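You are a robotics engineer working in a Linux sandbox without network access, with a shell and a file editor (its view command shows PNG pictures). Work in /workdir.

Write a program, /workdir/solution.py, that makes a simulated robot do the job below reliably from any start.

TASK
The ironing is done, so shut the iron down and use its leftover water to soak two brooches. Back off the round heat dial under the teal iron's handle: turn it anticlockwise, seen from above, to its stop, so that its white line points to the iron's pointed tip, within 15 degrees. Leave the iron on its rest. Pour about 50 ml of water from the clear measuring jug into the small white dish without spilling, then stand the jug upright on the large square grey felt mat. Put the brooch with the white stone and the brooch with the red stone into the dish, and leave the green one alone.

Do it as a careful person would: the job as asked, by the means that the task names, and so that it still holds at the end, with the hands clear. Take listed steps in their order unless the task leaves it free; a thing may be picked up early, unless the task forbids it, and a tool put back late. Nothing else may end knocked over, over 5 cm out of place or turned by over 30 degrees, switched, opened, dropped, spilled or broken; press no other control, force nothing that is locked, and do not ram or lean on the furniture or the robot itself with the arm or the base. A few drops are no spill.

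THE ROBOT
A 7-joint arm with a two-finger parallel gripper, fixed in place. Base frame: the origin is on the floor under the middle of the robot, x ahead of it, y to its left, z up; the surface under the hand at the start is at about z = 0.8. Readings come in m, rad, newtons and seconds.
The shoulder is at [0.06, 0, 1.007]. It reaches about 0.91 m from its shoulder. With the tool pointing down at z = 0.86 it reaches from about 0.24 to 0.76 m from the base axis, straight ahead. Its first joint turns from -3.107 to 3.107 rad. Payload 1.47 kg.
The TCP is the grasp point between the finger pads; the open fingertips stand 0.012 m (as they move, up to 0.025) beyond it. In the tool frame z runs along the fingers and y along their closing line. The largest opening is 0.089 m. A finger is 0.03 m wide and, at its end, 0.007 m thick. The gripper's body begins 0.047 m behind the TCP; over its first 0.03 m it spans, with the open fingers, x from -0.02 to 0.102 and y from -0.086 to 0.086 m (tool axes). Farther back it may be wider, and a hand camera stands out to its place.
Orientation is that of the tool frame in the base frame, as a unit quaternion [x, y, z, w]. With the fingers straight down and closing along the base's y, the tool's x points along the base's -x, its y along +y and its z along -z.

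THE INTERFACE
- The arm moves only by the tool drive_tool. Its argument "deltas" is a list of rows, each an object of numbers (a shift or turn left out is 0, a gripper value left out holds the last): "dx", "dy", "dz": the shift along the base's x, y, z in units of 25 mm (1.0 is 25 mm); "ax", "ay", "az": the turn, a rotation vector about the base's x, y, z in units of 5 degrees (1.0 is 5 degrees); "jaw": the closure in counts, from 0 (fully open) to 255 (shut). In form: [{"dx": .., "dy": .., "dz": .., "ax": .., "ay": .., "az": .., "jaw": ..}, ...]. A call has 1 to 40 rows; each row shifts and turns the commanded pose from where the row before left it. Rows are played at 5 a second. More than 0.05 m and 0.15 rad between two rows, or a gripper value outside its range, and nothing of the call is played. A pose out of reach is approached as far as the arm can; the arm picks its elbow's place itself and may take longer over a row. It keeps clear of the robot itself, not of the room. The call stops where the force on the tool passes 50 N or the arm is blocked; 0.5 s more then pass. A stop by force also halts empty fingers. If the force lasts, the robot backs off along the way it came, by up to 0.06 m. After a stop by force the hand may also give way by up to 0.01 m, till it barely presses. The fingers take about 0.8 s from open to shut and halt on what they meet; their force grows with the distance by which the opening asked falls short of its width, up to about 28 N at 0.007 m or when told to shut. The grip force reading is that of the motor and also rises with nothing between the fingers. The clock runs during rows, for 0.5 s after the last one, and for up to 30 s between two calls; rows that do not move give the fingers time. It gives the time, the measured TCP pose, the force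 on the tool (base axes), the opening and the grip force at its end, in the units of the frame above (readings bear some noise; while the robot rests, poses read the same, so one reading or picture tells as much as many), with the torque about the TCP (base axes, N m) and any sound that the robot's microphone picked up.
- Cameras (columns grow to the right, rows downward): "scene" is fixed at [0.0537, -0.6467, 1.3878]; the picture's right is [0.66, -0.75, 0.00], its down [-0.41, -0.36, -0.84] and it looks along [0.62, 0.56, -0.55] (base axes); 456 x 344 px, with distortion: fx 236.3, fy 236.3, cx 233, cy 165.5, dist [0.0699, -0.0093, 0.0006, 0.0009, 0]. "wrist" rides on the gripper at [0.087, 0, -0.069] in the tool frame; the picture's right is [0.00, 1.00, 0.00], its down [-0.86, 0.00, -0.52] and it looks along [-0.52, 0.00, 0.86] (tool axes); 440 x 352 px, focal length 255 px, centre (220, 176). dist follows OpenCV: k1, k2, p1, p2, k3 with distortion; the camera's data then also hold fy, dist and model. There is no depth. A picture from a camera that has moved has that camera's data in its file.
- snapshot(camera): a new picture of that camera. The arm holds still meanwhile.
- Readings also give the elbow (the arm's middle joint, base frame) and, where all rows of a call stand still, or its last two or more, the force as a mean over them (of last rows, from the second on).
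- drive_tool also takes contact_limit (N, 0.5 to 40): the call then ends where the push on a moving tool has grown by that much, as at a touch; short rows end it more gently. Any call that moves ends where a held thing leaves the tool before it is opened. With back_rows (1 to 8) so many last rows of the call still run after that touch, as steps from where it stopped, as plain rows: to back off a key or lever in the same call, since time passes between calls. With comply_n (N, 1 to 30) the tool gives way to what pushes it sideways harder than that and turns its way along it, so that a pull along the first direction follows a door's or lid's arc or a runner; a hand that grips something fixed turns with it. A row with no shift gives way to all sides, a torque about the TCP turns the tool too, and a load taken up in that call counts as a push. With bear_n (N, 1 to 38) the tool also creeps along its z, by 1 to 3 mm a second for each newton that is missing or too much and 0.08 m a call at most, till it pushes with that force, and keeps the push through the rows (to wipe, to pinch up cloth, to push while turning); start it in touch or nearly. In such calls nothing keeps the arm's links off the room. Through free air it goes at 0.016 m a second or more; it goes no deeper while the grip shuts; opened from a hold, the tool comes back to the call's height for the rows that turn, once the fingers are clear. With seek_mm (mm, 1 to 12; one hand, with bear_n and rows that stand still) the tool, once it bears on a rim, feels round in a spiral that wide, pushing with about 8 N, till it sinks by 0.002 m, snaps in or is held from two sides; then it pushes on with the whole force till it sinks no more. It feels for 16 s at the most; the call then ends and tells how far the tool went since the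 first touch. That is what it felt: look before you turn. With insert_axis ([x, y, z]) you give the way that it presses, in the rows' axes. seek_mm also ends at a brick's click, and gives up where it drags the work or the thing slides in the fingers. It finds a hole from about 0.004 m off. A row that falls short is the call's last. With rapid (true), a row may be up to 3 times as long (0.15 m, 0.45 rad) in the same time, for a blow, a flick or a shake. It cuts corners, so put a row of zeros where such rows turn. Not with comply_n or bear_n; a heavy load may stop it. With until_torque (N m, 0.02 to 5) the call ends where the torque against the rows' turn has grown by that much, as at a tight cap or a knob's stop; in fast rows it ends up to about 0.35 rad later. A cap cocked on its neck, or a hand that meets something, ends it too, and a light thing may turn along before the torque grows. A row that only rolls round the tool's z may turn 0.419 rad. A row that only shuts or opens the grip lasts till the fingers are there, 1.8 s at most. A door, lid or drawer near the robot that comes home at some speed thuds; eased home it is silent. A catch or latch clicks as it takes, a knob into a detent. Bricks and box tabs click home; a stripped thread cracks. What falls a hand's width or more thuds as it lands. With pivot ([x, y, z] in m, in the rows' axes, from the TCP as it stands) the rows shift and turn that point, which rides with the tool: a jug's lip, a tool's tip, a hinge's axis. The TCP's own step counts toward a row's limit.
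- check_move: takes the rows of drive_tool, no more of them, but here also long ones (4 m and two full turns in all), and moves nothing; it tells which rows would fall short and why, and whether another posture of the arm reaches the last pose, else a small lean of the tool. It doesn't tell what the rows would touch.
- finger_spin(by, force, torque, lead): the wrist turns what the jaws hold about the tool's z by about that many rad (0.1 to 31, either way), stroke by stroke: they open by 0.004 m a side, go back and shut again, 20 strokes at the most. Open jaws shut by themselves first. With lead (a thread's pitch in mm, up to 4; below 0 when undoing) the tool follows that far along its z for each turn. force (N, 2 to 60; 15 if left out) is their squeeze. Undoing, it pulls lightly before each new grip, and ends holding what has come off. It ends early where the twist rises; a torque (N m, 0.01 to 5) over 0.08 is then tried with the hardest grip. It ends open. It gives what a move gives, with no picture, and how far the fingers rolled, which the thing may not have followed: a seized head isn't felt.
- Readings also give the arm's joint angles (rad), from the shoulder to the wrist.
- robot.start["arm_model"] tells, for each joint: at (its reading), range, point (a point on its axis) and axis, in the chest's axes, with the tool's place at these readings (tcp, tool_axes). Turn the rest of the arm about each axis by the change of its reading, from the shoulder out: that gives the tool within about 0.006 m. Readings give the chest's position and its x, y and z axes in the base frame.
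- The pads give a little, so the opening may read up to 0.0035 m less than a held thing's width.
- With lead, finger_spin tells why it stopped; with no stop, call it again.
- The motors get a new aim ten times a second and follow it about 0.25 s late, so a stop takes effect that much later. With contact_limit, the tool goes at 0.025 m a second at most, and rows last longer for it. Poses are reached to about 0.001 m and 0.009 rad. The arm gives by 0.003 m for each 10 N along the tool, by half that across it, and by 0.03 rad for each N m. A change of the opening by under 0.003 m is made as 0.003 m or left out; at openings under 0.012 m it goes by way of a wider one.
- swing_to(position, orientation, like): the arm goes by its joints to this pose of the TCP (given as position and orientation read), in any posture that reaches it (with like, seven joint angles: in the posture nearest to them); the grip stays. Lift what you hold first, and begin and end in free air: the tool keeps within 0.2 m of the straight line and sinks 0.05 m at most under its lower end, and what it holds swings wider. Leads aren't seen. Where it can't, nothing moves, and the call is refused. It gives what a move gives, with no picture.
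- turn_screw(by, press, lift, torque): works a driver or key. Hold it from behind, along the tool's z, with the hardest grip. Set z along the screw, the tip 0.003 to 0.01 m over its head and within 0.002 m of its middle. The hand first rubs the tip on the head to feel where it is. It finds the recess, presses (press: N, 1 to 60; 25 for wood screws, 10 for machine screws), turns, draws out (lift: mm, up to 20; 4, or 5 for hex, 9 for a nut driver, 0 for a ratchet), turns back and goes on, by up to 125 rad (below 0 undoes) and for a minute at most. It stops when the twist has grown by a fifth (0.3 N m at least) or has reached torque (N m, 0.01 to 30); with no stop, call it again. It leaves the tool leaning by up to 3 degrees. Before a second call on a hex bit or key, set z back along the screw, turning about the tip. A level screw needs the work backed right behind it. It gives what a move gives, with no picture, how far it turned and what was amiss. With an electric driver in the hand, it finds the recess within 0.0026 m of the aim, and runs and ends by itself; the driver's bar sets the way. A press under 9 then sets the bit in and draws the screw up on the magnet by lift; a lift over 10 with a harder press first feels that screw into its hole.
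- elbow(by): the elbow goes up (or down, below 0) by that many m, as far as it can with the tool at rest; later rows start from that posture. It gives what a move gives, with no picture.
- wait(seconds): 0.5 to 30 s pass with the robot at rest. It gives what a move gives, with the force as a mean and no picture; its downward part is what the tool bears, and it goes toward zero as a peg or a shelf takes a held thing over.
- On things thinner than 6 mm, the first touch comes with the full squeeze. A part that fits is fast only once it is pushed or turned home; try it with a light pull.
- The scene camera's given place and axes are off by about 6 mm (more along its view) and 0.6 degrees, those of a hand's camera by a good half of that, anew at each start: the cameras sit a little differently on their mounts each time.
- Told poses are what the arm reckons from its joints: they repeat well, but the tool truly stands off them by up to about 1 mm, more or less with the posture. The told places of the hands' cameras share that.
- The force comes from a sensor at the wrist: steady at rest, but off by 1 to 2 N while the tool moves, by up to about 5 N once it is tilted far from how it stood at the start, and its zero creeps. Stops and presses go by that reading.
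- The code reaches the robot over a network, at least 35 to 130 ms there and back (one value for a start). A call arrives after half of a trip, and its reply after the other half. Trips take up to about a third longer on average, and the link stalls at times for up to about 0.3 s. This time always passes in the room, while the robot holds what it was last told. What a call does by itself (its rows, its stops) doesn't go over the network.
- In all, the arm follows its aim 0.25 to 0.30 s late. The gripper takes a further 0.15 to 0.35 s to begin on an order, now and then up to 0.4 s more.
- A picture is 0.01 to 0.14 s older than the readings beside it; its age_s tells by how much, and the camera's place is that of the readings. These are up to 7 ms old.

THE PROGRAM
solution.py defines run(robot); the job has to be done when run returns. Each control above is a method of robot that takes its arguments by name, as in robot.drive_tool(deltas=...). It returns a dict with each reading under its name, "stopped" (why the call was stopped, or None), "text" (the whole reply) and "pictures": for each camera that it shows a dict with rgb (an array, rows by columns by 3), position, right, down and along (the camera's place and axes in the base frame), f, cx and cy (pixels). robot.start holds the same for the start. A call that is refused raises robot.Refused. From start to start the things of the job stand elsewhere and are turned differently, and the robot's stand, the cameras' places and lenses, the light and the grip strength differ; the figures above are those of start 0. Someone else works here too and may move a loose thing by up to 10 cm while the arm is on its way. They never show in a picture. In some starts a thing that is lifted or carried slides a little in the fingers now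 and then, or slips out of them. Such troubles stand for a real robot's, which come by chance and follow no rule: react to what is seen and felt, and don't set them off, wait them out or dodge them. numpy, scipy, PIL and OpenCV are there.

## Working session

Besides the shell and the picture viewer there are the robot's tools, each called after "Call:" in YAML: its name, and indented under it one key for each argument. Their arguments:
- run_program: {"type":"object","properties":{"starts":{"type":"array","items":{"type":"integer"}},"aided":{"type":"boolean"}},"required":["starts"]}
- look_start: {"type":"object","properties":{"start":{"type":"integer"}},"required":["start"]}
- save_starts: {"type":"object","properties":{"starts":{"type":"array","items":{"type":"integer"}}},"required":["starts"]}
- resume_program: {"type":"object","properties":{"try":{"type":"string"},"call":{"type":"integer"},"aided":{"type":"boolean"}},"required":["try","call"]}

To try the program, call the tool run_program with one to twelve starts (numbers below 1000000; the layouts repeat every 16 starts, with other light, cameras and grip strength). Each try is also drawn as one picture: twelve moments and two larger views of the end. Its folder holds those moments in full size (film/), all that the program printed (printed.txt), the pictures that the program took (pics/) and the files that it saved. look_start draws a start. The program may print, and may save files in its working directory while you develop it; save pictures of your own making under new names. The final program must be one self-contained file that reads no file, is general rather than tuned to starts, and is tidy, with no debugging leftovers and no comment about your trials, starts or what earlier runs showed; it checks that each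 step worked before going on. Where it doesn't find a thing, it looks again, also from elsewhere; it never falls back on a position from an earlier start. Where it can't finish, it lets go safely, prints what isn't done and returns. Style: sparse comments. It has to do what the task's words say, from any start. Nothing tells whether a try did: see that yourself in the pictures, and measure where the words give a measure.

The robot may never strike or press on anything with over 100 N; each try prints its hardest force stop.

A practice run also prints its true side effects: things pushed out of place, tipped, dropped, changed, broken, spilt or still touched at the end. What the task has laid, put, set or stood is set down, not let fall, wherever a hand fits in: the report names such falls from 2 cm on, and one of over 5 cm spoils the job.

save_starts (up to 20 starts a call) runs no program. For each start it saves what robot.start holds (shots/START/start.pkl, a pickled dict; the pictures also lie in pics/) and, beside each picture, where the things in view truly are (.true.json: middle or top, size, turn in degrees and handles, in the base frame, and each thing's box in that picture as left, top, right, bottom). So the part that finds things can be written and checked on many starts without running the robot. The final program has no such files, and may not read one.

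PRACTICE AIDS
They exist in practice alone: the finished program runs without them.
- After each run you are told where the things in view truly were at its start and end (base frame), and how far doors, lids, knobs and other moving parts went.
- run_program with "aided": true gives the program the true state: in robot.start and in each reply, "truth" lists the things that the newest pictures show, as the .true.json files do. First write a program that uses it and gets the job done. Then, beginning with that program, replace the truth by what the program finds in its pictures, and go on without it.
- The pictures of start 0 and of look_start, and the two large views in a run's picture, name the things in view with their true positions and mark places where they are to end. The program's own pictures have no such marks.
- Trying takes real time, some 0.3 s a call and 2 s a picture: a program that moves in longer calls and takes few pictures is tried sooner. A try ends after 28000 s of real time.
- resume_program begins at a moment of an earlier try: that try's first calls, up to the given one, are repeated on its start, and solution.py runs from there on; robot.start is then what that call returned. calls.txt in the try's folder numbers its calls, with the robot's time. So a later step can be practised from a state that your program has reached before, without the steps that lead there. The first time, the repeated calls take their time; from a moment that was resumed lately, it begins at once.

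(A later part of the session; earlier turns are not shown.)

```bash
cd /workdir; ls; ls src dev runs; wc -l src/*.py; cat src/a_base.py
```

```text
dev
out
pics
runs
shots
solution.py
src
start0
dev:
data.py
e1.py
e2.py
e3.py
e4.py
e5.py
e6.py
e7.py
fake.py
kin0.py
lib0.py
lib1.py
mo.py
mont.py
mv.py
t1.py
t2.py
t3.py
t4.py
t5.py
t6.py
v1.py
v10.py
v11.py
v2.py
v3.py
v4.py
v5.py
v6.py
v7.py
v8.py
v9.py
vis.py

runs:
002_start0
003_start0
004_start0
005_start0
006_start0
007_start0
008_start1
008_start7
009_start0
009_start1
009_start2
009_start3
009_start4
009_start5
009_start6
009_start7
010_start10
010_start11
010_start12
010_start13
010_start14
010_start15
010_start8
010_start9

src:
a_base.py
b_arm.py
c_picture.py
d_things.py
e_job.py
  175 src/a_base.py
  166 src/b_arm.py
  159 src/c_picture.py
  221 src/d_things.py
  559 src/e_job.py
 1280 total
"""Turn the iron's dial off, pour 50 ml into the dish, park the jug and soak two brooches."""
import itertools

import cv2
import numpy as np
from scipy import ndimage, optimize
from scipy.spatial.transform import Rotation

UP = np.array([0.0, 0.0, 1.0])
TABLE = 0.8
MAT_TOP = TABLE + 0.012
MAT_HALF = 0.265
SHOULDER = np.array([0.06, 0.0, 1.007])
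CAMERA_AT = np.array([0.087, 0.0, -0.069])
CAMERA_AXES = np.array([[0.0, -0.856, -0.517], [1.0, 0.0, 0.0], [0.0, -0.517, 0.856]])
CAMERA_PITCH = 31.1
FULL_OPENING = 0.0888


class Unfinished(Exception):
    """A step of the job could not be done."""


# ---------------------------------------------------------------- geometry

def turn(vector):
    return Rotation.from_rotvec(vector).as_matrix()


def turn_between(a, b):
    return Rotation.from_matrix(b @ np.swapaxes(a, -1, -2)).as_rotvec()


def rot_x(degrees):
    return turn([np.radians(degrees), 0, 0])


def rot_y(degrees):
    return turn([0, np.radians(degrees), 0])


def rot_z(degrees):
    return turn([0, 0, np.radians(degrees)])


def heading(degrees):
    a = np.radians(degrees)
    return np.stack([np.cos(a), np.sin(a), 0 * a], -1)


def bearing(vector):
    return np.degrees(np.arctan2(vector[1], vector[0]))


def wrap(degrees):
    return (degrees + 180) % 360 - 180


def norm(v):
    return np.linalg.norm(v, axis=-1)


def at_height(point, z):
    return np.array([point[0], point[1], z])


def tool_axes(yaw, lean=0.0):
    """Fingers lean from straight down towards the heading yaw; the camera is on that side."""
    return rot_z(yaw) @ rot_y(-lean) @ np.diag([1.0, -1.0, -1.0])


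def camera_pose(target, distance, yaw, pitch):
    """Tool pose at which the wrist camera looks at target, pitch degrees off the vertical."""
    axes = tool_axes(yaw, pitch + CAMERA_PITCH)
    return np.asarray(target) - axes @ (CAMERA_AT + distance * CAMERA_AXES[:, 2]), axes


def fingertip(opening):
    """How far the fingertips stand beyond the TCP."""
    return np.sqrt(0.055 ** 2 - (0.0355 - (FULL_OPENING - opening) / 2) ** 2) - 0.030


def line(start, end, step=0.03, angle=6.0, ease=False):
    """Poses from start (left out) to end."""
    shift, spin = end[0] - start[0], turn_between(start[1], end[1])
    count = max(1.0, norm(shift) / step, np.degrees(norm(spin)) / angle)
    count = int(np.ceil(count * (1.5 if ease else 1.0) - 1e-6))
    t = np.arange(1, count + 1) / count
    if ease:
        t = t * t * (3 - 2 * t)
    return [(start[0] + u * shift, turn(u * spin) @ start[1]) for u in t]


def polyline(poses, **pace):
    return [p for a, b in zip(poses, poses[1:]) for p in line(a, b, **pace)]


def shifted(pose, shift):
    return pose[0] + shift, pose[1]


def compose(a, b):
    return a[0] + a[1] @ b[0], a[1] @ b[1]


def inverse(pose):
    return -pose[1].T @ pose[0], pose[1].T


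class Kinematics:
    """The arm's model; all methods work on stacks of postures."""

    def __init__(self, start):
        model, chest = start["arm_model"], np.array(start["chest position"])
        self.zero = np.array(model["at"])
        self.limits = np.array(model["range"]) + [0.15, -0.15]
        self.points = np.array(model["point"]) + chest
        self.axes = np.array(model["axis"]) / norm(np.array(model["axis"]))[:, None]
        self.tcp = np.array(model["tcp"]) + chest
        self.tool = Rotation.from_matrix(np.array(model["tool_axes"]).T).as_matrix()
        self.skew = np.cross(np.eye(3), self.axes[:, None])

    def forward(self, q):
        d = (q - self.zero)[..., None, None]
        turns = np.eye(3) + np.sin(d) * self.skew + (1 - np.cos(d)) * (self.skew @ self.skew)
        frame, shift = np.tile(np.eye(3), (len(q), 1, 1)), np.zeros((len(q), 3))
        points, axes = np.empty((2, len(q), 7, 3))
        for i in range(7):
            points[:, i], axes[:, i] = frame @ self.points[i] + shift, frame @ self.axes[i]
            frame = frame @ turns[:, i]
            shift = points[:, i] - frame @ self.points[i]
        return frame @ self.tcp + shift, frame @ self.tool, points, axes

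    def converge(self, q, position, axes, rounds, elbow_up=False):
        """Least-motion inverse kinematics, as the arm does it. Returns postures and misses."""
        for i in range(rounds + 1):
            tcp, tool, points, joint_axes = self.forward(q)
            miss = np.hstack([position - tcp, 0.3 * turn_between(tool, axes)])
            if i == rounds:
                return q, norm(miss)
            jac = np.concatenate([np.cross(joint_axes, tcp[:, None] - points), 0.3 * joint_axes], 2)
            solver = jac @ np.linalg.inv(np.swapaxes(jac, 1, 2) @ jac + 2e-5 * np.eye(6))
            wish = np.zeros_like(q)
            if elbow_up and i < rounds - 4:
                wish[:, 2] = -0.5 * q[:, 2]
            step = wish + np.einsum("nij,nj->ni", solver, miss - np.einsum("nij,ni->nj", jac, wish))
            step *= np.minimum(1, 0.4 / (np.abs(step).max(1, keepdims=True) + 1e-9))
            q = np.clip(q + step, *self.limits.T)

    def postures(self, poses):
        """The best elbow-up posture for each pose, or NaN where there is none."""
        seeds = np.array([[0, 0.3, 0, 1.6, j5, 1.3, j7] for j5 in (0, -1.2, 1.2) for j7 in (0, -2, 2)])
        position = np.repeat([p for p, _ in poses], len(seeds), 0)
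        axes = np.repeat([a for _, a in poses], len(seeds), 0)
        q = np.tile(seeds, (len(poses), 1))
        q[:, 0] = np.arctan2(position[:, 1], position[:, 0] - SHOULDER[0])
        q, miss = self.converge(q, position, axes, 30, elbow_up=True)
        cost = np.abs(q) @ [0, 0, 2, 0, 0.3, 0, 0.1] + 2.0 * (q[:, 5] < 0)
        cost[(miss > 5e-4) | (q[:, 3] < 0.65) | (np.abs(q[:, 2]) > 0.5)] = np.inf
        cost, q = cost.reshape(len(poses), -1), q.reshape(len(poses), -1, 7)
        best = q[np.arange(len(poses)), cost.argmin(1)]
        best[np.isinf(cost.min(1))] = np.nan
        return best

    def track(self, q, position, axes):
        """Postures along a stack of paths, as the arm would follow them, and which paths it can follow."""
        trail, good = [], ~np.isnan(q[:, 0])
        q = np.nan_to_num(q, nan=0.5)
        for i in range(position.shape[1]):
            before, (q, miss) = q, self.converge(q, position[:, i], axes[:, i], 3)
            good &= (miss < 1e-3) & (np.abs(q - before).max(1) < 0.45) & (q[:, 3] > 0.6) & (q[:, 5] > 0.2)
            trail.append(q)
            if not good.any():
                break
        return np.stack(trail, 1), good
```

```bash
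cd /workdir; cat src/b_arm.py
```

```text
# ---------------------------------------------------------------- the room and the arm

def box(centre, half, yaw=0.0):
    axes = rot_z(yaw)

    def distance(points):
        over = np.abs((points - centre) @ axes) - half
        return norm(np.maximum(over, 0)) + np.minimum(over.max(-1), 0)
    return distance


def post(centre, radius, top):
    def distance(points):
        over = np.stack([norm(points[..., :2] - centre[:2]) - radius, points[..., 2] - top], -1)
        return norm(np.maximum(over, 0)) + np.minimum(over.max(-1), 0)
    return distance


def side_wall(y):
    return lambda points: y - points[..., 1]


def hand_balls(opening):
    """Balls (x, y, z, radius) that cover the hand, in the tool frame."""
    y, tip = opening / 2, fingertip(opening)
    pairs = [(0.008, y + 0.002, tip - 0.007, 0.007), (-0.008, y + 0.002, tip - 0.007, 0.007),
             (0, y + 0.006, tip - 0.03, 0.016), (0, 0.03 + 0.7 * y, -0.055, 0.022), (0, 0.025, -0.095, 0.036)]
    single = [(0, 0, -0.14, 0.05), (0, 0, -0.19, 0.048), (0, 0, -0.25, 0.052), (-0.04, 0, -0.11, 0.025),
              (0.092, 0, -0.078, 0.024), (0.06, 0, -0.115, 0.016)]
    return np.array(pairs + [(x, -y, z, r) for x, y, z, r in pairs] + single)


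class Arm:
    """Moves the robot, keeps track of the commanded pose and knows what is in the way."""

    def __init__(self, robot):
        self.robot, self.model = robot, Kinematics(robot.start)
        self.read(robot.start)
        self.aim = self.pose
        self.mount = np.zeros(6)
        self.room = {"table": lambda points: points[..., 2] - TABLE,
                     "column": post(SHOULDER, 0.085, SHOULDER[2] + 0.1)}

    def read(self, reply):
        self.reply = reply
        self.pose = np.array(reply["position"]), Rotation.from_quat(reply["orientation"]).as_matrix()
        self.joints = np.array(reply["joint angles"])
        self.opening = reply["grip_width"]
        return reply

    def clearance(self, q, opening=None, load=None, ignore=()):
        """For each posture, the least gap between the room and the arm with its load (tool frame points)."""
        tcp, tool, joints, _ = self.model.forward(q)
        balls = hand_balls(self.opening if opening is None else opening)
        if load is not None:
            balls = np.vstack([balls, np.c_[load, np.zeros(len(load))]])
        share = np.linspace(0.25, 1, 5)[:, None]
        points = np.hstack([tcp[:, None] + balls[:, :3] @ np.swapaxes(tool, 1, 2),
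                            joints[:, 3:4] * (1 - share) + joints[:, 5:6] * share])
        radii = np.r_[balls[:, 3], [0.06] * len(share)]
        return np.min([(distance(points) - radii).min(1)
                       for name, distance in self.room.items() if not name.startswith(ignore)], 0)

    def rehearse(self, paths, start=None, **body):
        """The least gap along each of some equally long paths (-1: out of reach), and the postures on them."""
        q = self.model.postures([path[0] for path in paths]) if start is None else np.tile(start, (len(paths), 1))
        trail, good = self.model.track(q, *(np.array([[pose[i] for pose in path] for path in paths]) for i in (0, 1)))
        return np.array([self.clearance(t, **body).min() if ok else -1 for t, ok in zip(trail, good)]), trail

    def accepts(self, poses):
        """Whether the robot itself expects to reach all of the poses."""
        keep = np.unique(np.linspace(len(poses) - 1, 0, 40).round().astype(int))
        return "would fall short" not in self.robot.check_move(deltas=self.rows([poses[i] for i in keep]))["text"]

    def rows(self, poses, jaw=None):
        rows = []
        for a, b in zip([self.aim] + poses, poses):
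            step = np.r_[(b[0] - a[0]) / 0.025, np.degrees(turn_between(a[1], b[1])) / 5]
            rows.append(dict(zip(("dx", "dy", "dz", "ax", "ay", "az"), step.tolist())))
            if jaw is not None:
                rows[-1]["jaw"] = jaw
        return rows

    def follow(self, poses, jaw=None, **options):
        """Drive through the poses. Returns why the arm stopped early, or None."""
        size = int(np.ceil(len(poses) / np.ceil(len(poses) / 40)))
        for i in range(0, len(poses), size):
            part = poses[i:i + size]
            reply = self.read(self.robot.drive_tool(deltas=self.rows(part, jaw), **options))
            if reply["stopped"]:
                self.aim = self.pose
                return reply["stopped"]
            self.aim = part[-1]
            if norm(self.pose[0] - self.aim[0]) > 0.015:
                raise Unfinished("the arm could not follow its path")
        return None

    def move(self, pose, step=0.02, angle=5.0, jaw=None):
        stopped = self.follow(line(self.aim, pose, step, angle, ease=True), jaw)
        if stopped:
            raise Unfinished(f"the arm was stopped: {stopped}")

    def feel(self, pose, step=0.001, limit=4.0):
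        """Creep towards the pose. Returns whether something was touched on the way."""
        return self.follow(line(self.aim, pose, step, 2.0), contact_limit=limit) is not None

    def grip(self, opening):
        jaw = int(round(255 * (1 - np.clip(opening / FULL_OPENING, 0, 1))))
        self.follow([self.aim] * 2, jaw)
        return self.opening

    def weigh(self, seconds=1.0):
        return -self.read(self.robot.wait(seconds=seconds))["mean force"][2]

    def routes(self, goal):
        """Lists of postures to swing through, on clear ways to the goal posture."""
        ends = np.array([self.joints, goal])
        needed = min(0.025, self.clearance(ends).min() - 0.004)
        tcp, tool = self.model.forward(ends)[:2]
        raised = ends
        for share in (0.3, 0.6, 1.0):
            inwards = (at_height([0.42, 0.05], 0) - tcp) * [0.2, 0.2, 0]
            raised = self.model.converge(raised, tcp + share * (inwards + 0.15 * UP), tool, 6)[0]
        first, last = (np.array([0.2, -0.3, 0, 1.9, 0, 1.4, q[6]]) for q in ends)
        for vias in ([], [raised[0]], [raised[1]], list(raised), [first], [last], [first, last],
                     [raised[0], first], [last, raised[1]], [raised[0], first, last, raised[1]]):
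            stops = [ends[0]] + vias + [goal]
            path = np.vstack([np.linspace(a, b, 25) for a, b in zip(stops, stops[1:])])
            if self.clearance(path).min() >= needed:
                yield stops[1:]

    def swing(self, q):
        tcp, tool = (part[0] for part in self.model.forward(q[None])[:2])
        try:
            self.read(self.robot.swing_to(position=tcp.tolist(), like=q.tolist(),
                                          orientation=Rotation.from_matrix(tool).as_quat().tolist()))
        except self.robot.Refused:
            return False
        self.aim = self.pose if self.reply["stopped"] else (tcp, tool)
        if self.reply["stopped"]:
            raise Unfinished(f"the arm was stopped: {self.reply['stopped']}")
        return True

    def travel(self, pose, posture=None):
        """Swing the empty hand to the pose. Returns False where there is no clear way."""
        goal = self.model.postures([pose])[0] if posture is None else posture
        if np.isnan(goal[0]) or self.clearance(goal[None])[0] < 0.005:
            return False
        for _ in range(3):
            route = next((r for r in self.routes(goal) if self.swing(r[0])), None)
            if route is None:
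                return False
            if all(self.swing(q) for q in route[1:]):
                return True
        return False

    def look(self):
        return Picture(self.robot.snapshot(camera="wrist")["pictures"]["wrist"], self.mount, self.opening)

    def imagine(self, pose, opening):
        """A stand-in for the picture from a tool pose, to tell what would be in view."""
        data = dict(self.robot.start["pictures"]["wrist"], position=pose[0] + pose[1] @ CAMERA_AT)
        data.update(zip(("right", "down", "along"), (pose[1] @ CAMERA_AXES).T))
        return Picture(data, self.mount, opening)
```

```bash
cd /workdir; cat src/c_picture.py
```

```text
# ---------------------------------------------------------------- pictures

CHANNELS = {"grey": (1 / 3, 1 / 3, 1 / 3), "teal": (-1, 0.5, 0.5), "gold": (0.5, 0.5, -1)}


def sample(image, uv):
    """Bilinear samples of an image at pixel places of any shape; zero outside it."""
    flat = np.clip(uv, -9, 9999).astype(np.float32).reshape(-1, 2)
    padded = np.pad(flat, ((0, 1024 - len(flat) % 1024), (0, 0))).reshape(-1, 1024, 2)
    values = cv2.remap(image, padded, None, cv2.INTER_LINEAR)
    return values.reshape(-1, *image.shape[2:])[:len(flat)].reshape(uv.shape[:-1] + image.shape[2:])


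def smooth(image, sigma):
    return cv2.GaussianBlur(image, (0, 0), sigma)


def disc(radius, inner=0.0):
    """Averaging kernel over a disc or ring, radii in pixels."""
    span = np.arange(-int(radius) - 1, int(radius) + 2)
    r = np.hypot(span, span[:, None])
    kernel = np.clip(radius + 0.5 - r, 0, 1) * (np.clip(r + 0.5 - inner, 0, 1) if inner else 1)
    return (kernel / kernel.sum()).astype(np.float32)


def strokes(points):
    """The short segments between consecutive points of a line."""
    return np.stack([points[..., :-1, :], points[..., 1:, :]], -2)


def circles(centres, radii, count=72):
    return strokes(centres[..., None, :] + np.asarray(radii)[..., None, None]
                   * heading(np.linspace(0, 360, count + 1)))


def climb(score, x, spread, rounds=14, count=120):
    """Cross-entropy search for the parameters with the best score; score takes a stack of them."""
    random, x, cover = np.random.default_rng(1), np.array(x, float), np.diag(np.square(spread))
    for _ in range(rounds):
        trials = x + random.normal(size=(count, len(x))) @ np.linalg.cholesky(cover).T
        trials[0] = x
        elite = trials[np.argsort(-score(trials))[:count // 8]]
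        cover = 0.3 * cover + 0.7 * (elite - x).T @ (elite - x) / len(elite)
        x = elite.mean(0)
    return x, float(score(x[None])[0])


class Picture:
    """A wrist picture. mount corrects the camera's told place: a shift and a turn in its own axes."""

    def __init__(self, data, mount, opening=FULL_OPENING):
        self.data, self.layers = data, {}
        self.rgb = np.asarray(data["rgb"], np.float32)
        self.f, self.centre = data["f"], np.array([data["cx"], data["cy"]]) - 0.5
        told = np.stack([data["right"], data["down"], data["along"]], 1)
        self.position = np.asarray(data["position"]) + told @ mount[:3]
        self.axes = told @ turn(mount[3:])
        self.tool = told @ CAMERA_AXES.T
        self.tcp = np.asarray(data["position"]) - self.tool @ CAMERA_AT
        self.free = np.zeros(self.rgb.shape[:2], np.float32)
        self.free[3:-3, 3:-3] = 1
        tip = fingertip(opening)
        for side in (-1, 1):
            self.hide(self.tcp + np.array([(x, side * (opening / 2 + y), tip + z) for x in (-0.017, 0.018) for y, z in
                                           ((-0.002, 0.002), (0.01, 0.002), (-0.003, -0.07), (0.036, -0.06))]) @ self.tool.T)

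    def hide(self, points):
        cv2.fillConvexPoly(self.free, cv2.convexHull(self.project(points).astype(np.int32)), 0)

    def project(self, points):
        local = (points - self.position) @ self.axes
        return self.centre + self.f * local[..., :2] / np.maximum(local[..., 2:], 0.005)

    def ground(self, uv, z):
        rays = np.concatenate([(uv - self.centre) / self.f, np.ones_like(uv[..., :1])], -1) @ self.axes.T
        return self.position + rays * (z - self.position[2]) / np.minimum(rays[..., 2:], -0.05)

    def seen(self, points):
        return sample(self.free, self.project(points)) > 0.5

    def colours(self, points):
        return sample(self.rgb, self.project(points))

    def plan(self, centre, half, pixel):
        """The level plane round centre as seen from above: its points, colours and what is in view."""
        span = np.arange(-half, half + pixel / 2, pixel)
        points = centre + np.stack(np.broadcast_arrays(span[:, None], span, 0.0), -1)
        uv = self.project(points)
        return points, sample(self.rgb, uv), sample(self.free, uv) > 0.5

    def layer(self, channel, kind, blur):
        """First or second derivatives of a channel, in units of their usual size."""
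        if (channel, kind, blur) not in self.layers:
            image = self.rgb @ np.float32(CHANNELS[channel])
            light = self.rgb.mean(2) + 10
            if channel == "grey":
                light = smooth(light, 6)
            else:
                image, light = image / light, 1
            down, right = np.gradient(smooth(image, blur))
            parts = [right, down] if kind == "step" else [*np.gradient(right)[::-1], np.gradient(down)[0]]
            parts = np.dstack([part / light for part in parts])
            self.layers[channel, kind, blur] = parts / (np.median(norm(parts)) + 1e-6) * self.free[..., None]
        return self.layers[channel, kind, blur]

    def contrast(self, segments, blur, kind="step", channel="grey"):
        """How much the channel rises to each segment's left (step), or peaks on it (ridge)."""
        uv = self.project(segments)
        along = uv[..., 1, :] - uv[..., 0, :]
        along /= norm(along)[..., None] + 1e-9
        x, y = along[..., 1], -along[..., 0]
        d = sample(self.layer(channel, kind, blur), (uv[..., 0, :] + uv[..., 1, :]) / 2)
        if kind == "step":
            return np.arcsinh((d[..., 0] * x + d[..., 1] * y) / 3)
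        return np.arcsinh(-(d[..., 0] * x * x + 2 * d[..., 1] * x * y + d[..., 2] * y * y) / 3)

    def search(self, outline, z, stride, region, count=4, **how):
        """The places at height z, within the region, where an outline fits best."""
        rows, columns = self.free.shape
        places = self.ground(np.mgrid[:columns:stride, :rows:stride].T.astype(float), z)
        inside = region(places)
        scores = np.full(inside.shape, -9.0)
        parts = np.array_split(places[inside], 1 + inside.sum() // 3000)
        scores[inside] = np.concatenate([self.contrast(p[:, None, None] + outline, **how).mean(1) for p in parts])
        peaks = inside & (scores == ndimage.maximum_filter(scores, 7))
        return places[peaks][np.argsort(-scores[peaks])[:count]]

    def settle(self, outline, place, **how):
        """Slide an outline to where it fits best near the place. Returns that place and the fit."""
        def score(xy):
            return self.contrast(np.c_[xy, 0 * xy[:, 0] + place[2]][:, None, None] + outline, **how).mean(1)
        xy, fit = climb(score, place[:2], [1.5 * norm(place - self.position) / self.f] * 2, 8, 48)
        return at_height(xy, place[2]), fit


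def calibrate(pictures):
    """The camera's mount, from where the outlines of the open fingers lie in its pictures."""
    inner, outer, x, tip = 0.0455, 0.0534, 0.015, 0.012
    sides = [((x, outer, tip - 0.011), (x, outer, tip)), ((x, outer, tip), (x, inner + 0.002, tip)),
             ((x - 0.003, inner, tip - 0.0004), (0.003 - x, inner, tip - 0.0004)),
             ((-x, inner, tip - 0.003), (-x, inner, tip - 0.034))]
    edge = np.vstack([strokes(np.linspace(a, b, 17)) for a, b in sides])
    outline = np.vstack([edge[:, ::-1], edge * [1, -1, 1]])
    nominal = dict(pictures[0].data, position=CAMERA_AT, **dict(zip(("right", "down", "along"), CAMERA_AXES.T)))
    views = [Picture(dict(nominal, rgb=p.rgb), np.zeros(6)) for p in pictures]
    for view in views:
        view.free[:] = 1
    spread = np.array([0.003] * 3 + [0.004] * 3)

    def score(mounts, blur):
        local = (outline - CAMERA_AT) @ CAMERA_AXES - mounts[:, None, None, :3]
        moved = local @ turn(mounts[:, 3:])[:, None] @ CAMERA_AXES.T + CAMERA_AT
        fit = np.mean([view.contrast(moved, blur).mean(-1) for view in views], 0)
        return fit - 0.004 * np.square(mounts / spread).sum(1)

    mount = climb(lambda m: score(m, 3.0), np.zeros(6), spread, 10, 240)[0]
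    return climb(lambda m: score(m, 1.0), mount, spread / 3, 20)
```

```bash
cd /workdir; cat src/d_things.py
```

```text
# ---------------------------------------------------------------- finding the things

DISH_RADIUS, DISH_TOP = 0.055, TABLE + 0.024
DISH_FLAT, DISH_FLOOR, DISH_SLOPE = 0.03, TABLE + 0.005, 0.85
BROOCH_RADIUS, BROOCH_PLATE = 0.016, MAT_TOP + 0.003
DIAL_RADIUS, DIAL_TOP, IRON_DECK = 0.02, TABLE + 0.089, TABLE + 0.081
ORIGIN = np.zeros(3)


def on_table(places):
    return (places[..., 0] > 0.2) & (norm(places - at_height(SHOULDER, TABLE)) < 0.9)


def around(centre, radius):
    return lambda places: on_table(places) & (norm((places - centre)[..., :2]) < radius)


def ring_colours(picture, centre, radii):
    points = circles(centre, np.asarray(radii), 36)[..., 0, :].reshape(-1, 3)
    return picture.colours(points)[picture.seen(points)]


def find_dish(picture, region=on_table):
    """The middle of the dish's rim and how well it fits, or None."""
    found = []
    for place in picture.search(circles(ORIGIN, DISH_RADIUS, 32), DISH_TOP, 3, region, blur=2.0):
        place, fit = picture.settle(circles(ORIGIN, DISH_RADIUS), place, blur=1.2)
        inside, outside = ring_colours(picture, place, [0.05, 0.052]), ring_colours(picture, place, [0.06, 0.064])
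        if fit > 1.2 and len(inside) > 36 and len(outside) > 18:
            colour = np.median(inside, 0)
            if colour.mean() > 1.1 * np.median(outside) and np.ptp(colour) < 0.3 * colour.max():
                found.append((place, fit))
    return max(found, key=lambda f: f[1], default=None)


def find_brooches(picture, region=on_table, z=BROOCH_PLATE):
    """Each brooch in view as (stone's colour, place, fit)."""
    found, outline = [], circles(ORIGIN, BROOCH_RADIUS, 40)
    for place in picture.search(circles(ORIGIN, BROOCH_RADIUS, 16), z, 2, region, 8, blur=1.8, channel="gold"):
        place, fit = picture.settle(outline, place, blur=1.2, channel="gold")
        sectors = picture.contrast(place + outline, 1.2, channel="gold").reshape(8, -1).mean(1)
        stone = ring_colours(picture, place + 0.005 * UP, [0.002, 0.004, 0.005])
        pearls = ring_colours(picture, place + 0.002 * UP, [0.011, 0.013])
        ground = ring_colours(picture, place, [0.022, 0.026])
        if fit < 1.0 or np.sort(sectors)[1] < 0.3 * fit or len(stone) < 90 or len(pearls) < 50 or len(ground) < 30:
            continue
        ground = np.median(ground, 0) + 8
        tint = np.log((np.median(stone, 0) + 8) / ground)
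        if np.percentile(pearls.mean(1) + 8, 85) < 1.05 * ground.mean() or np.ptp(ground) > 0.3 * ground.max():
            continue
        if tint[0] - tint[1] > 0.35 and tint[2] > tint[1] - 0.15:
            found.append(("red", place, fit))
        elif tint[1] - tint[0] > 0.25:
            found.append(("green", place, fit))
        elif tint.min() > 0.05 and np.ptp(tint) < 0.25:
            found.append(("white", place, fit))
    return found


def teal_mask(picture):
    rgb = smooth(picture.rgb, 1.0) + 8
    rgb /= np.median(rgb / rgb.mean(2, keepdims=True), (0, 1))
    red, green, blue = np.log(rgb).transpose(2, 0, 1)
    return (np.minimum(green, blue) - red > 0.14) & (np.abs(green - blue) < 0.2) & (picture.free > 0)


def find_iron(picture):
    """The place of the iron's tip, the heading from its heel to its tip and its size in pixels, or None."""
    teal = cv2.morphologyEx(teal_mask(picture).astype(np.uint8), cv2.MORPH_OPEN, np.ones((2, 2)))
    labels, count = ndimage.label(cv2.morphologyEx(teal, cv2.MORPH_CLOSE, np.ones((21, 21))))
    if not count:
        return None
    body = (labels == 1 + np.bincount(labels.ravel())[1:].argmax()) & (teal > 0)
    hull = cv2.convexHull(np.argwhere(body)[:, ::-1].astype(np.int32))
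    uv = np.argwhere(cv2.fillConvexPoly(np.zeros_like(teal), hull, 1))[:, ::-1].astype(float)
    points = picture.ground(uv, TABLE + 0.035)
    middle = points.mean(0)
    axis = np.linalg.svd(points - middle, full_matrices=False)[2][0]
    along = (points - middle) @ axis
    if np.mean(along ** 3) < 0:
        axis, along = -axis, -along
    if not 0.25 < np.ptp(along) < 0.35:
        return None
    tip = picture.ground(uv[along > along.max() - 0.006].mean(0), TABLE + 0.018)
    return tip, bearing(axis), body.sum()


def find_dial(picture, near):
    """The middle of the dial's top and the heading of its white line (None if unseen), or None."""
    outline = circles(ORIGIN, DIAL_RADIUS, 48)
    facing = outline.mean(1) @ (picture.position - near) > 0
    outline = np.where(facing[:, None, None], outline + (IRON_DECK - DIAL_TOP) * UP, outline * 0.97)
    places = picture.search(outline, DIAL_TOP, 3, around(near, 0.13), blur=2.0, channel="teal")
    fits = [picture.settle(outline, place, blur=1.2, channel="teal") for place in places]
    place, fit = max(fits, key=lambda f: f[1], default=(None, 0))
    if fit < 1.3:
        return None
    headings = np.arange(0.0, 360.0)
    red = picture.colours(place + 0.001 * UP + np.linspace(0.009, 0.016, 8)[:, None, None] * heading(headings))[..., 0]
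    line_like = ndimage.gaussian_filter1d(np.percentile(red, 30, axis=0), 2, mode="wrap")
    clear = line_like.max() > 1.5 * np.median(line_like) + 8
    return place, headings[line_like.argmax()] if clear else None


def find_mat(picture):
    """The middle of the mat's top, its heading and the fit, or None."""
    side = strokes(np.linspace([MAT_HALF, -MAT_HALF, 0], [MAT_HALF, MAT_HALF, 0], 41))
    square = np.vstack([side @ rot_z(a).T for a in (0, 90, 180, 270)])

    def score(x, blur):
        return picture.contrast(placed(square, x, MAT_TOP), blur).mean(1)

    grey = smooth(picture.rgb.mean(2), 1.5)
    rough = smooth(np.hypot(*np.gradient(grey)) / (grey + 10), 2.5)
    plain = (rough < np.percentile(rough, 45)) & (grey > np.median(grey)) & (picture.free > 0)
    labels, count = ndimage.label(plain)
    if not count:
        return None
    uv = np.argwhere(labels == 1 + np.bincount(labels.ravel())[1:].argmax()).mean(0)[::-1]
    guess = np.r_[picture.ground(uv, MAT_TOP)[:2], 0]
    fits = []
    for yaw in (-30, 0, 30):
        x = climb(lambda x: score(x, 5.0), guess + [0, 0, yaw], [0.08, 0.08, 10], 10, 500)[0]
        fits.append(climb(lambda x: score(x, 1.5), x, [0.006, 0.006, 1], 8))
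    x, fit = max(fits, key=lambda f: f[1])
    return (at_height(x, MAT_TOP), x[2], fit) if fit > 0.4 else None


JUG_HEIGHT, JUG_FLOOR, JUG_RADIUS = 0.146, 0.006, 0.0589
LIP, SPILL_RADIUS = np.array([0.0707, 0.0, JUG_HEIGHT]), 0.066


def rim_radius(degrees):
    return JUG_RADIUS + (LIP[0] - JUG_RADIUS) * np.exp(-np.square(wrap(degrees) / 16.8))


def jug_outline():
    """The rim and the top of the handle in the jug's frame: x to the spout, z up from its foot."""
    angles = np.r_[-40:40:2.0, 40:321:4.0]
    rim = strokes(rim_radius(angles)[:, None] * heading(angles) + JUG_HEIGHT * UP)
    bars = [strokes(np.linspace([-0.062, y, 0.138], [-0.086, y, 0.138], 7)) for y in (-0.008, 0.008)]
    return np.vstack([rim] + bars)


def placed(outline, x, z):
    """Copies of an outline for a stack of (x, y, heading)."""
    turns = turn(np.radians(x[:, 2:3]) * UP)
    return outline @ np.swapaxes(turns, 1, 2)[:, None] + np.c_[x[:, :2], 0 * x[:, 0] + z][:, None, None]


def find_jug(picture, region=on_table, z=TABLE):
    """The middle of the standing jug's foot, the heading of its spout and the fit, or None."""
    outline, fits = jug_outline(), []

    def score(x):
        return picture.contrast(placed(outline, x, z), 1.0, "ridge").mean(1)

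    for place in picture.search(circles(ORIGIN, JUG_RADIUS, 48), z + JUG_HEIGHT, 1, region, blur=1.2, kind="ridge"):
        place = picture.settle(circles(ORIGIN, JUG_RADIUS), place, blur=1.0, kind="ridge")[0]
        turns = np.array([[*place[:2], a] for a in range(0, 360, 2)])
        fits.append(climb(score, turns[score(turns).argmax()], [0.001, 0.001, 2], 8, 64))
    x, fit = max(fits, key=lambda f: f[1], default=(None, 0))
    return (at_height(x, z), x[2], fit) if fit > 0.3 else None


def inner_radius(height):
    return 0.0485 + 0.068 * (height - JUG_FLOOR)


def water_level(pictures, foot):
    """Height of the water's surface in the standing jug."""
    levels = np.arange(0.015, 0.12, 0.0005)
    rings = circles(foot + levels[:, None] * UP, inner_radius(levels) + 0.0005, 120)
    fit = sum(p.contrast(rings, 1.2, channel="teal").mean(1) for p in pictures)
    return levels[fit.argmax()]


def jug_volume(level):
    """Millilitres in the standing jug."""
    a, b = inner_radius(JUG_FLOOR), inner_radius(level)
    return 1e6 * np.pi * (level - JUG_FLOOR) * (a * a + a * b + b * b) / 3


def tilt_that_keeps(volume):
    """The tilt at which the jug holds just so many millilitres."""
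    tilts, z = np.arange(89.0, 5.0, -0.5), np.arange(JUG_FLOOR, JUG_HEIGHT, 0.001) + 0.0005
    r = inner_radius(z)
    dry = np.clip((SPILL_RADIUS - (JUG_HEIGHT - z) / np.tan(np.radians(tilts))[:, None]) / r, -1, 1)
    held = 1e3 * np.sum(r * r * (np.arccos(dry) - dry * np.sqrt(1 - dry * dry)), 1)
    return float(np.interp(volume, held, tilts))


def dish_depth(radius):
    return DISH_SLOPE * np.maximum(radius - DISH_FLAT, 0)


def dish_water(picture, dish):
    """Millilitres in the dish, from the size of the water's tinted disc."""
    radii = np.arange(0.02, 0.0525, 0.0001)
    rings = circles(at_height(dish, DISH_FLOOR) + dish_depth(radii)[:, None] * UP, radii, 120)
    seen = picture.seen(rings[:, :, 0])
    fit = picture.contrast(rings, 1.0, channel="teal").sum(1) / np.maximum(seen.sum(1), 30)
    r = radii[fit.argmax()]
    if fit.max() < 0.9:
        return 0.0
    return 1e6 * np.pi * dish_depth(r) * (r * r + r * DISH_FLAT + DISH_FLAT ** 2) / 3


def find_bottle(picture):
    """The foot of the blue spray bottle, or None."""
    red, green, blue = np.log(smooth(picture.rgb, 1.0) + 8).transpose(2, 0, 1)
    labels, count = ndimage.label((blue - np.maximum(red, green) > 0.35) & (picture.free > 0))
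    sizes = np.bincount(labels.ravel())[1:]
    if not count or sizes.max() < 60:
        return None
    points = picture.ground(np.argwhere(labels == 1 + sizes.argmax())[:, ::-1].astype(float), TABLE)
    outwards = (points - picture.position) * [1, 1, 0]
    nearest = norm(outwards).argmin()
    return points[nearest] + 0.025 * outwards[nearest] / norm(outwards[nearest])
```

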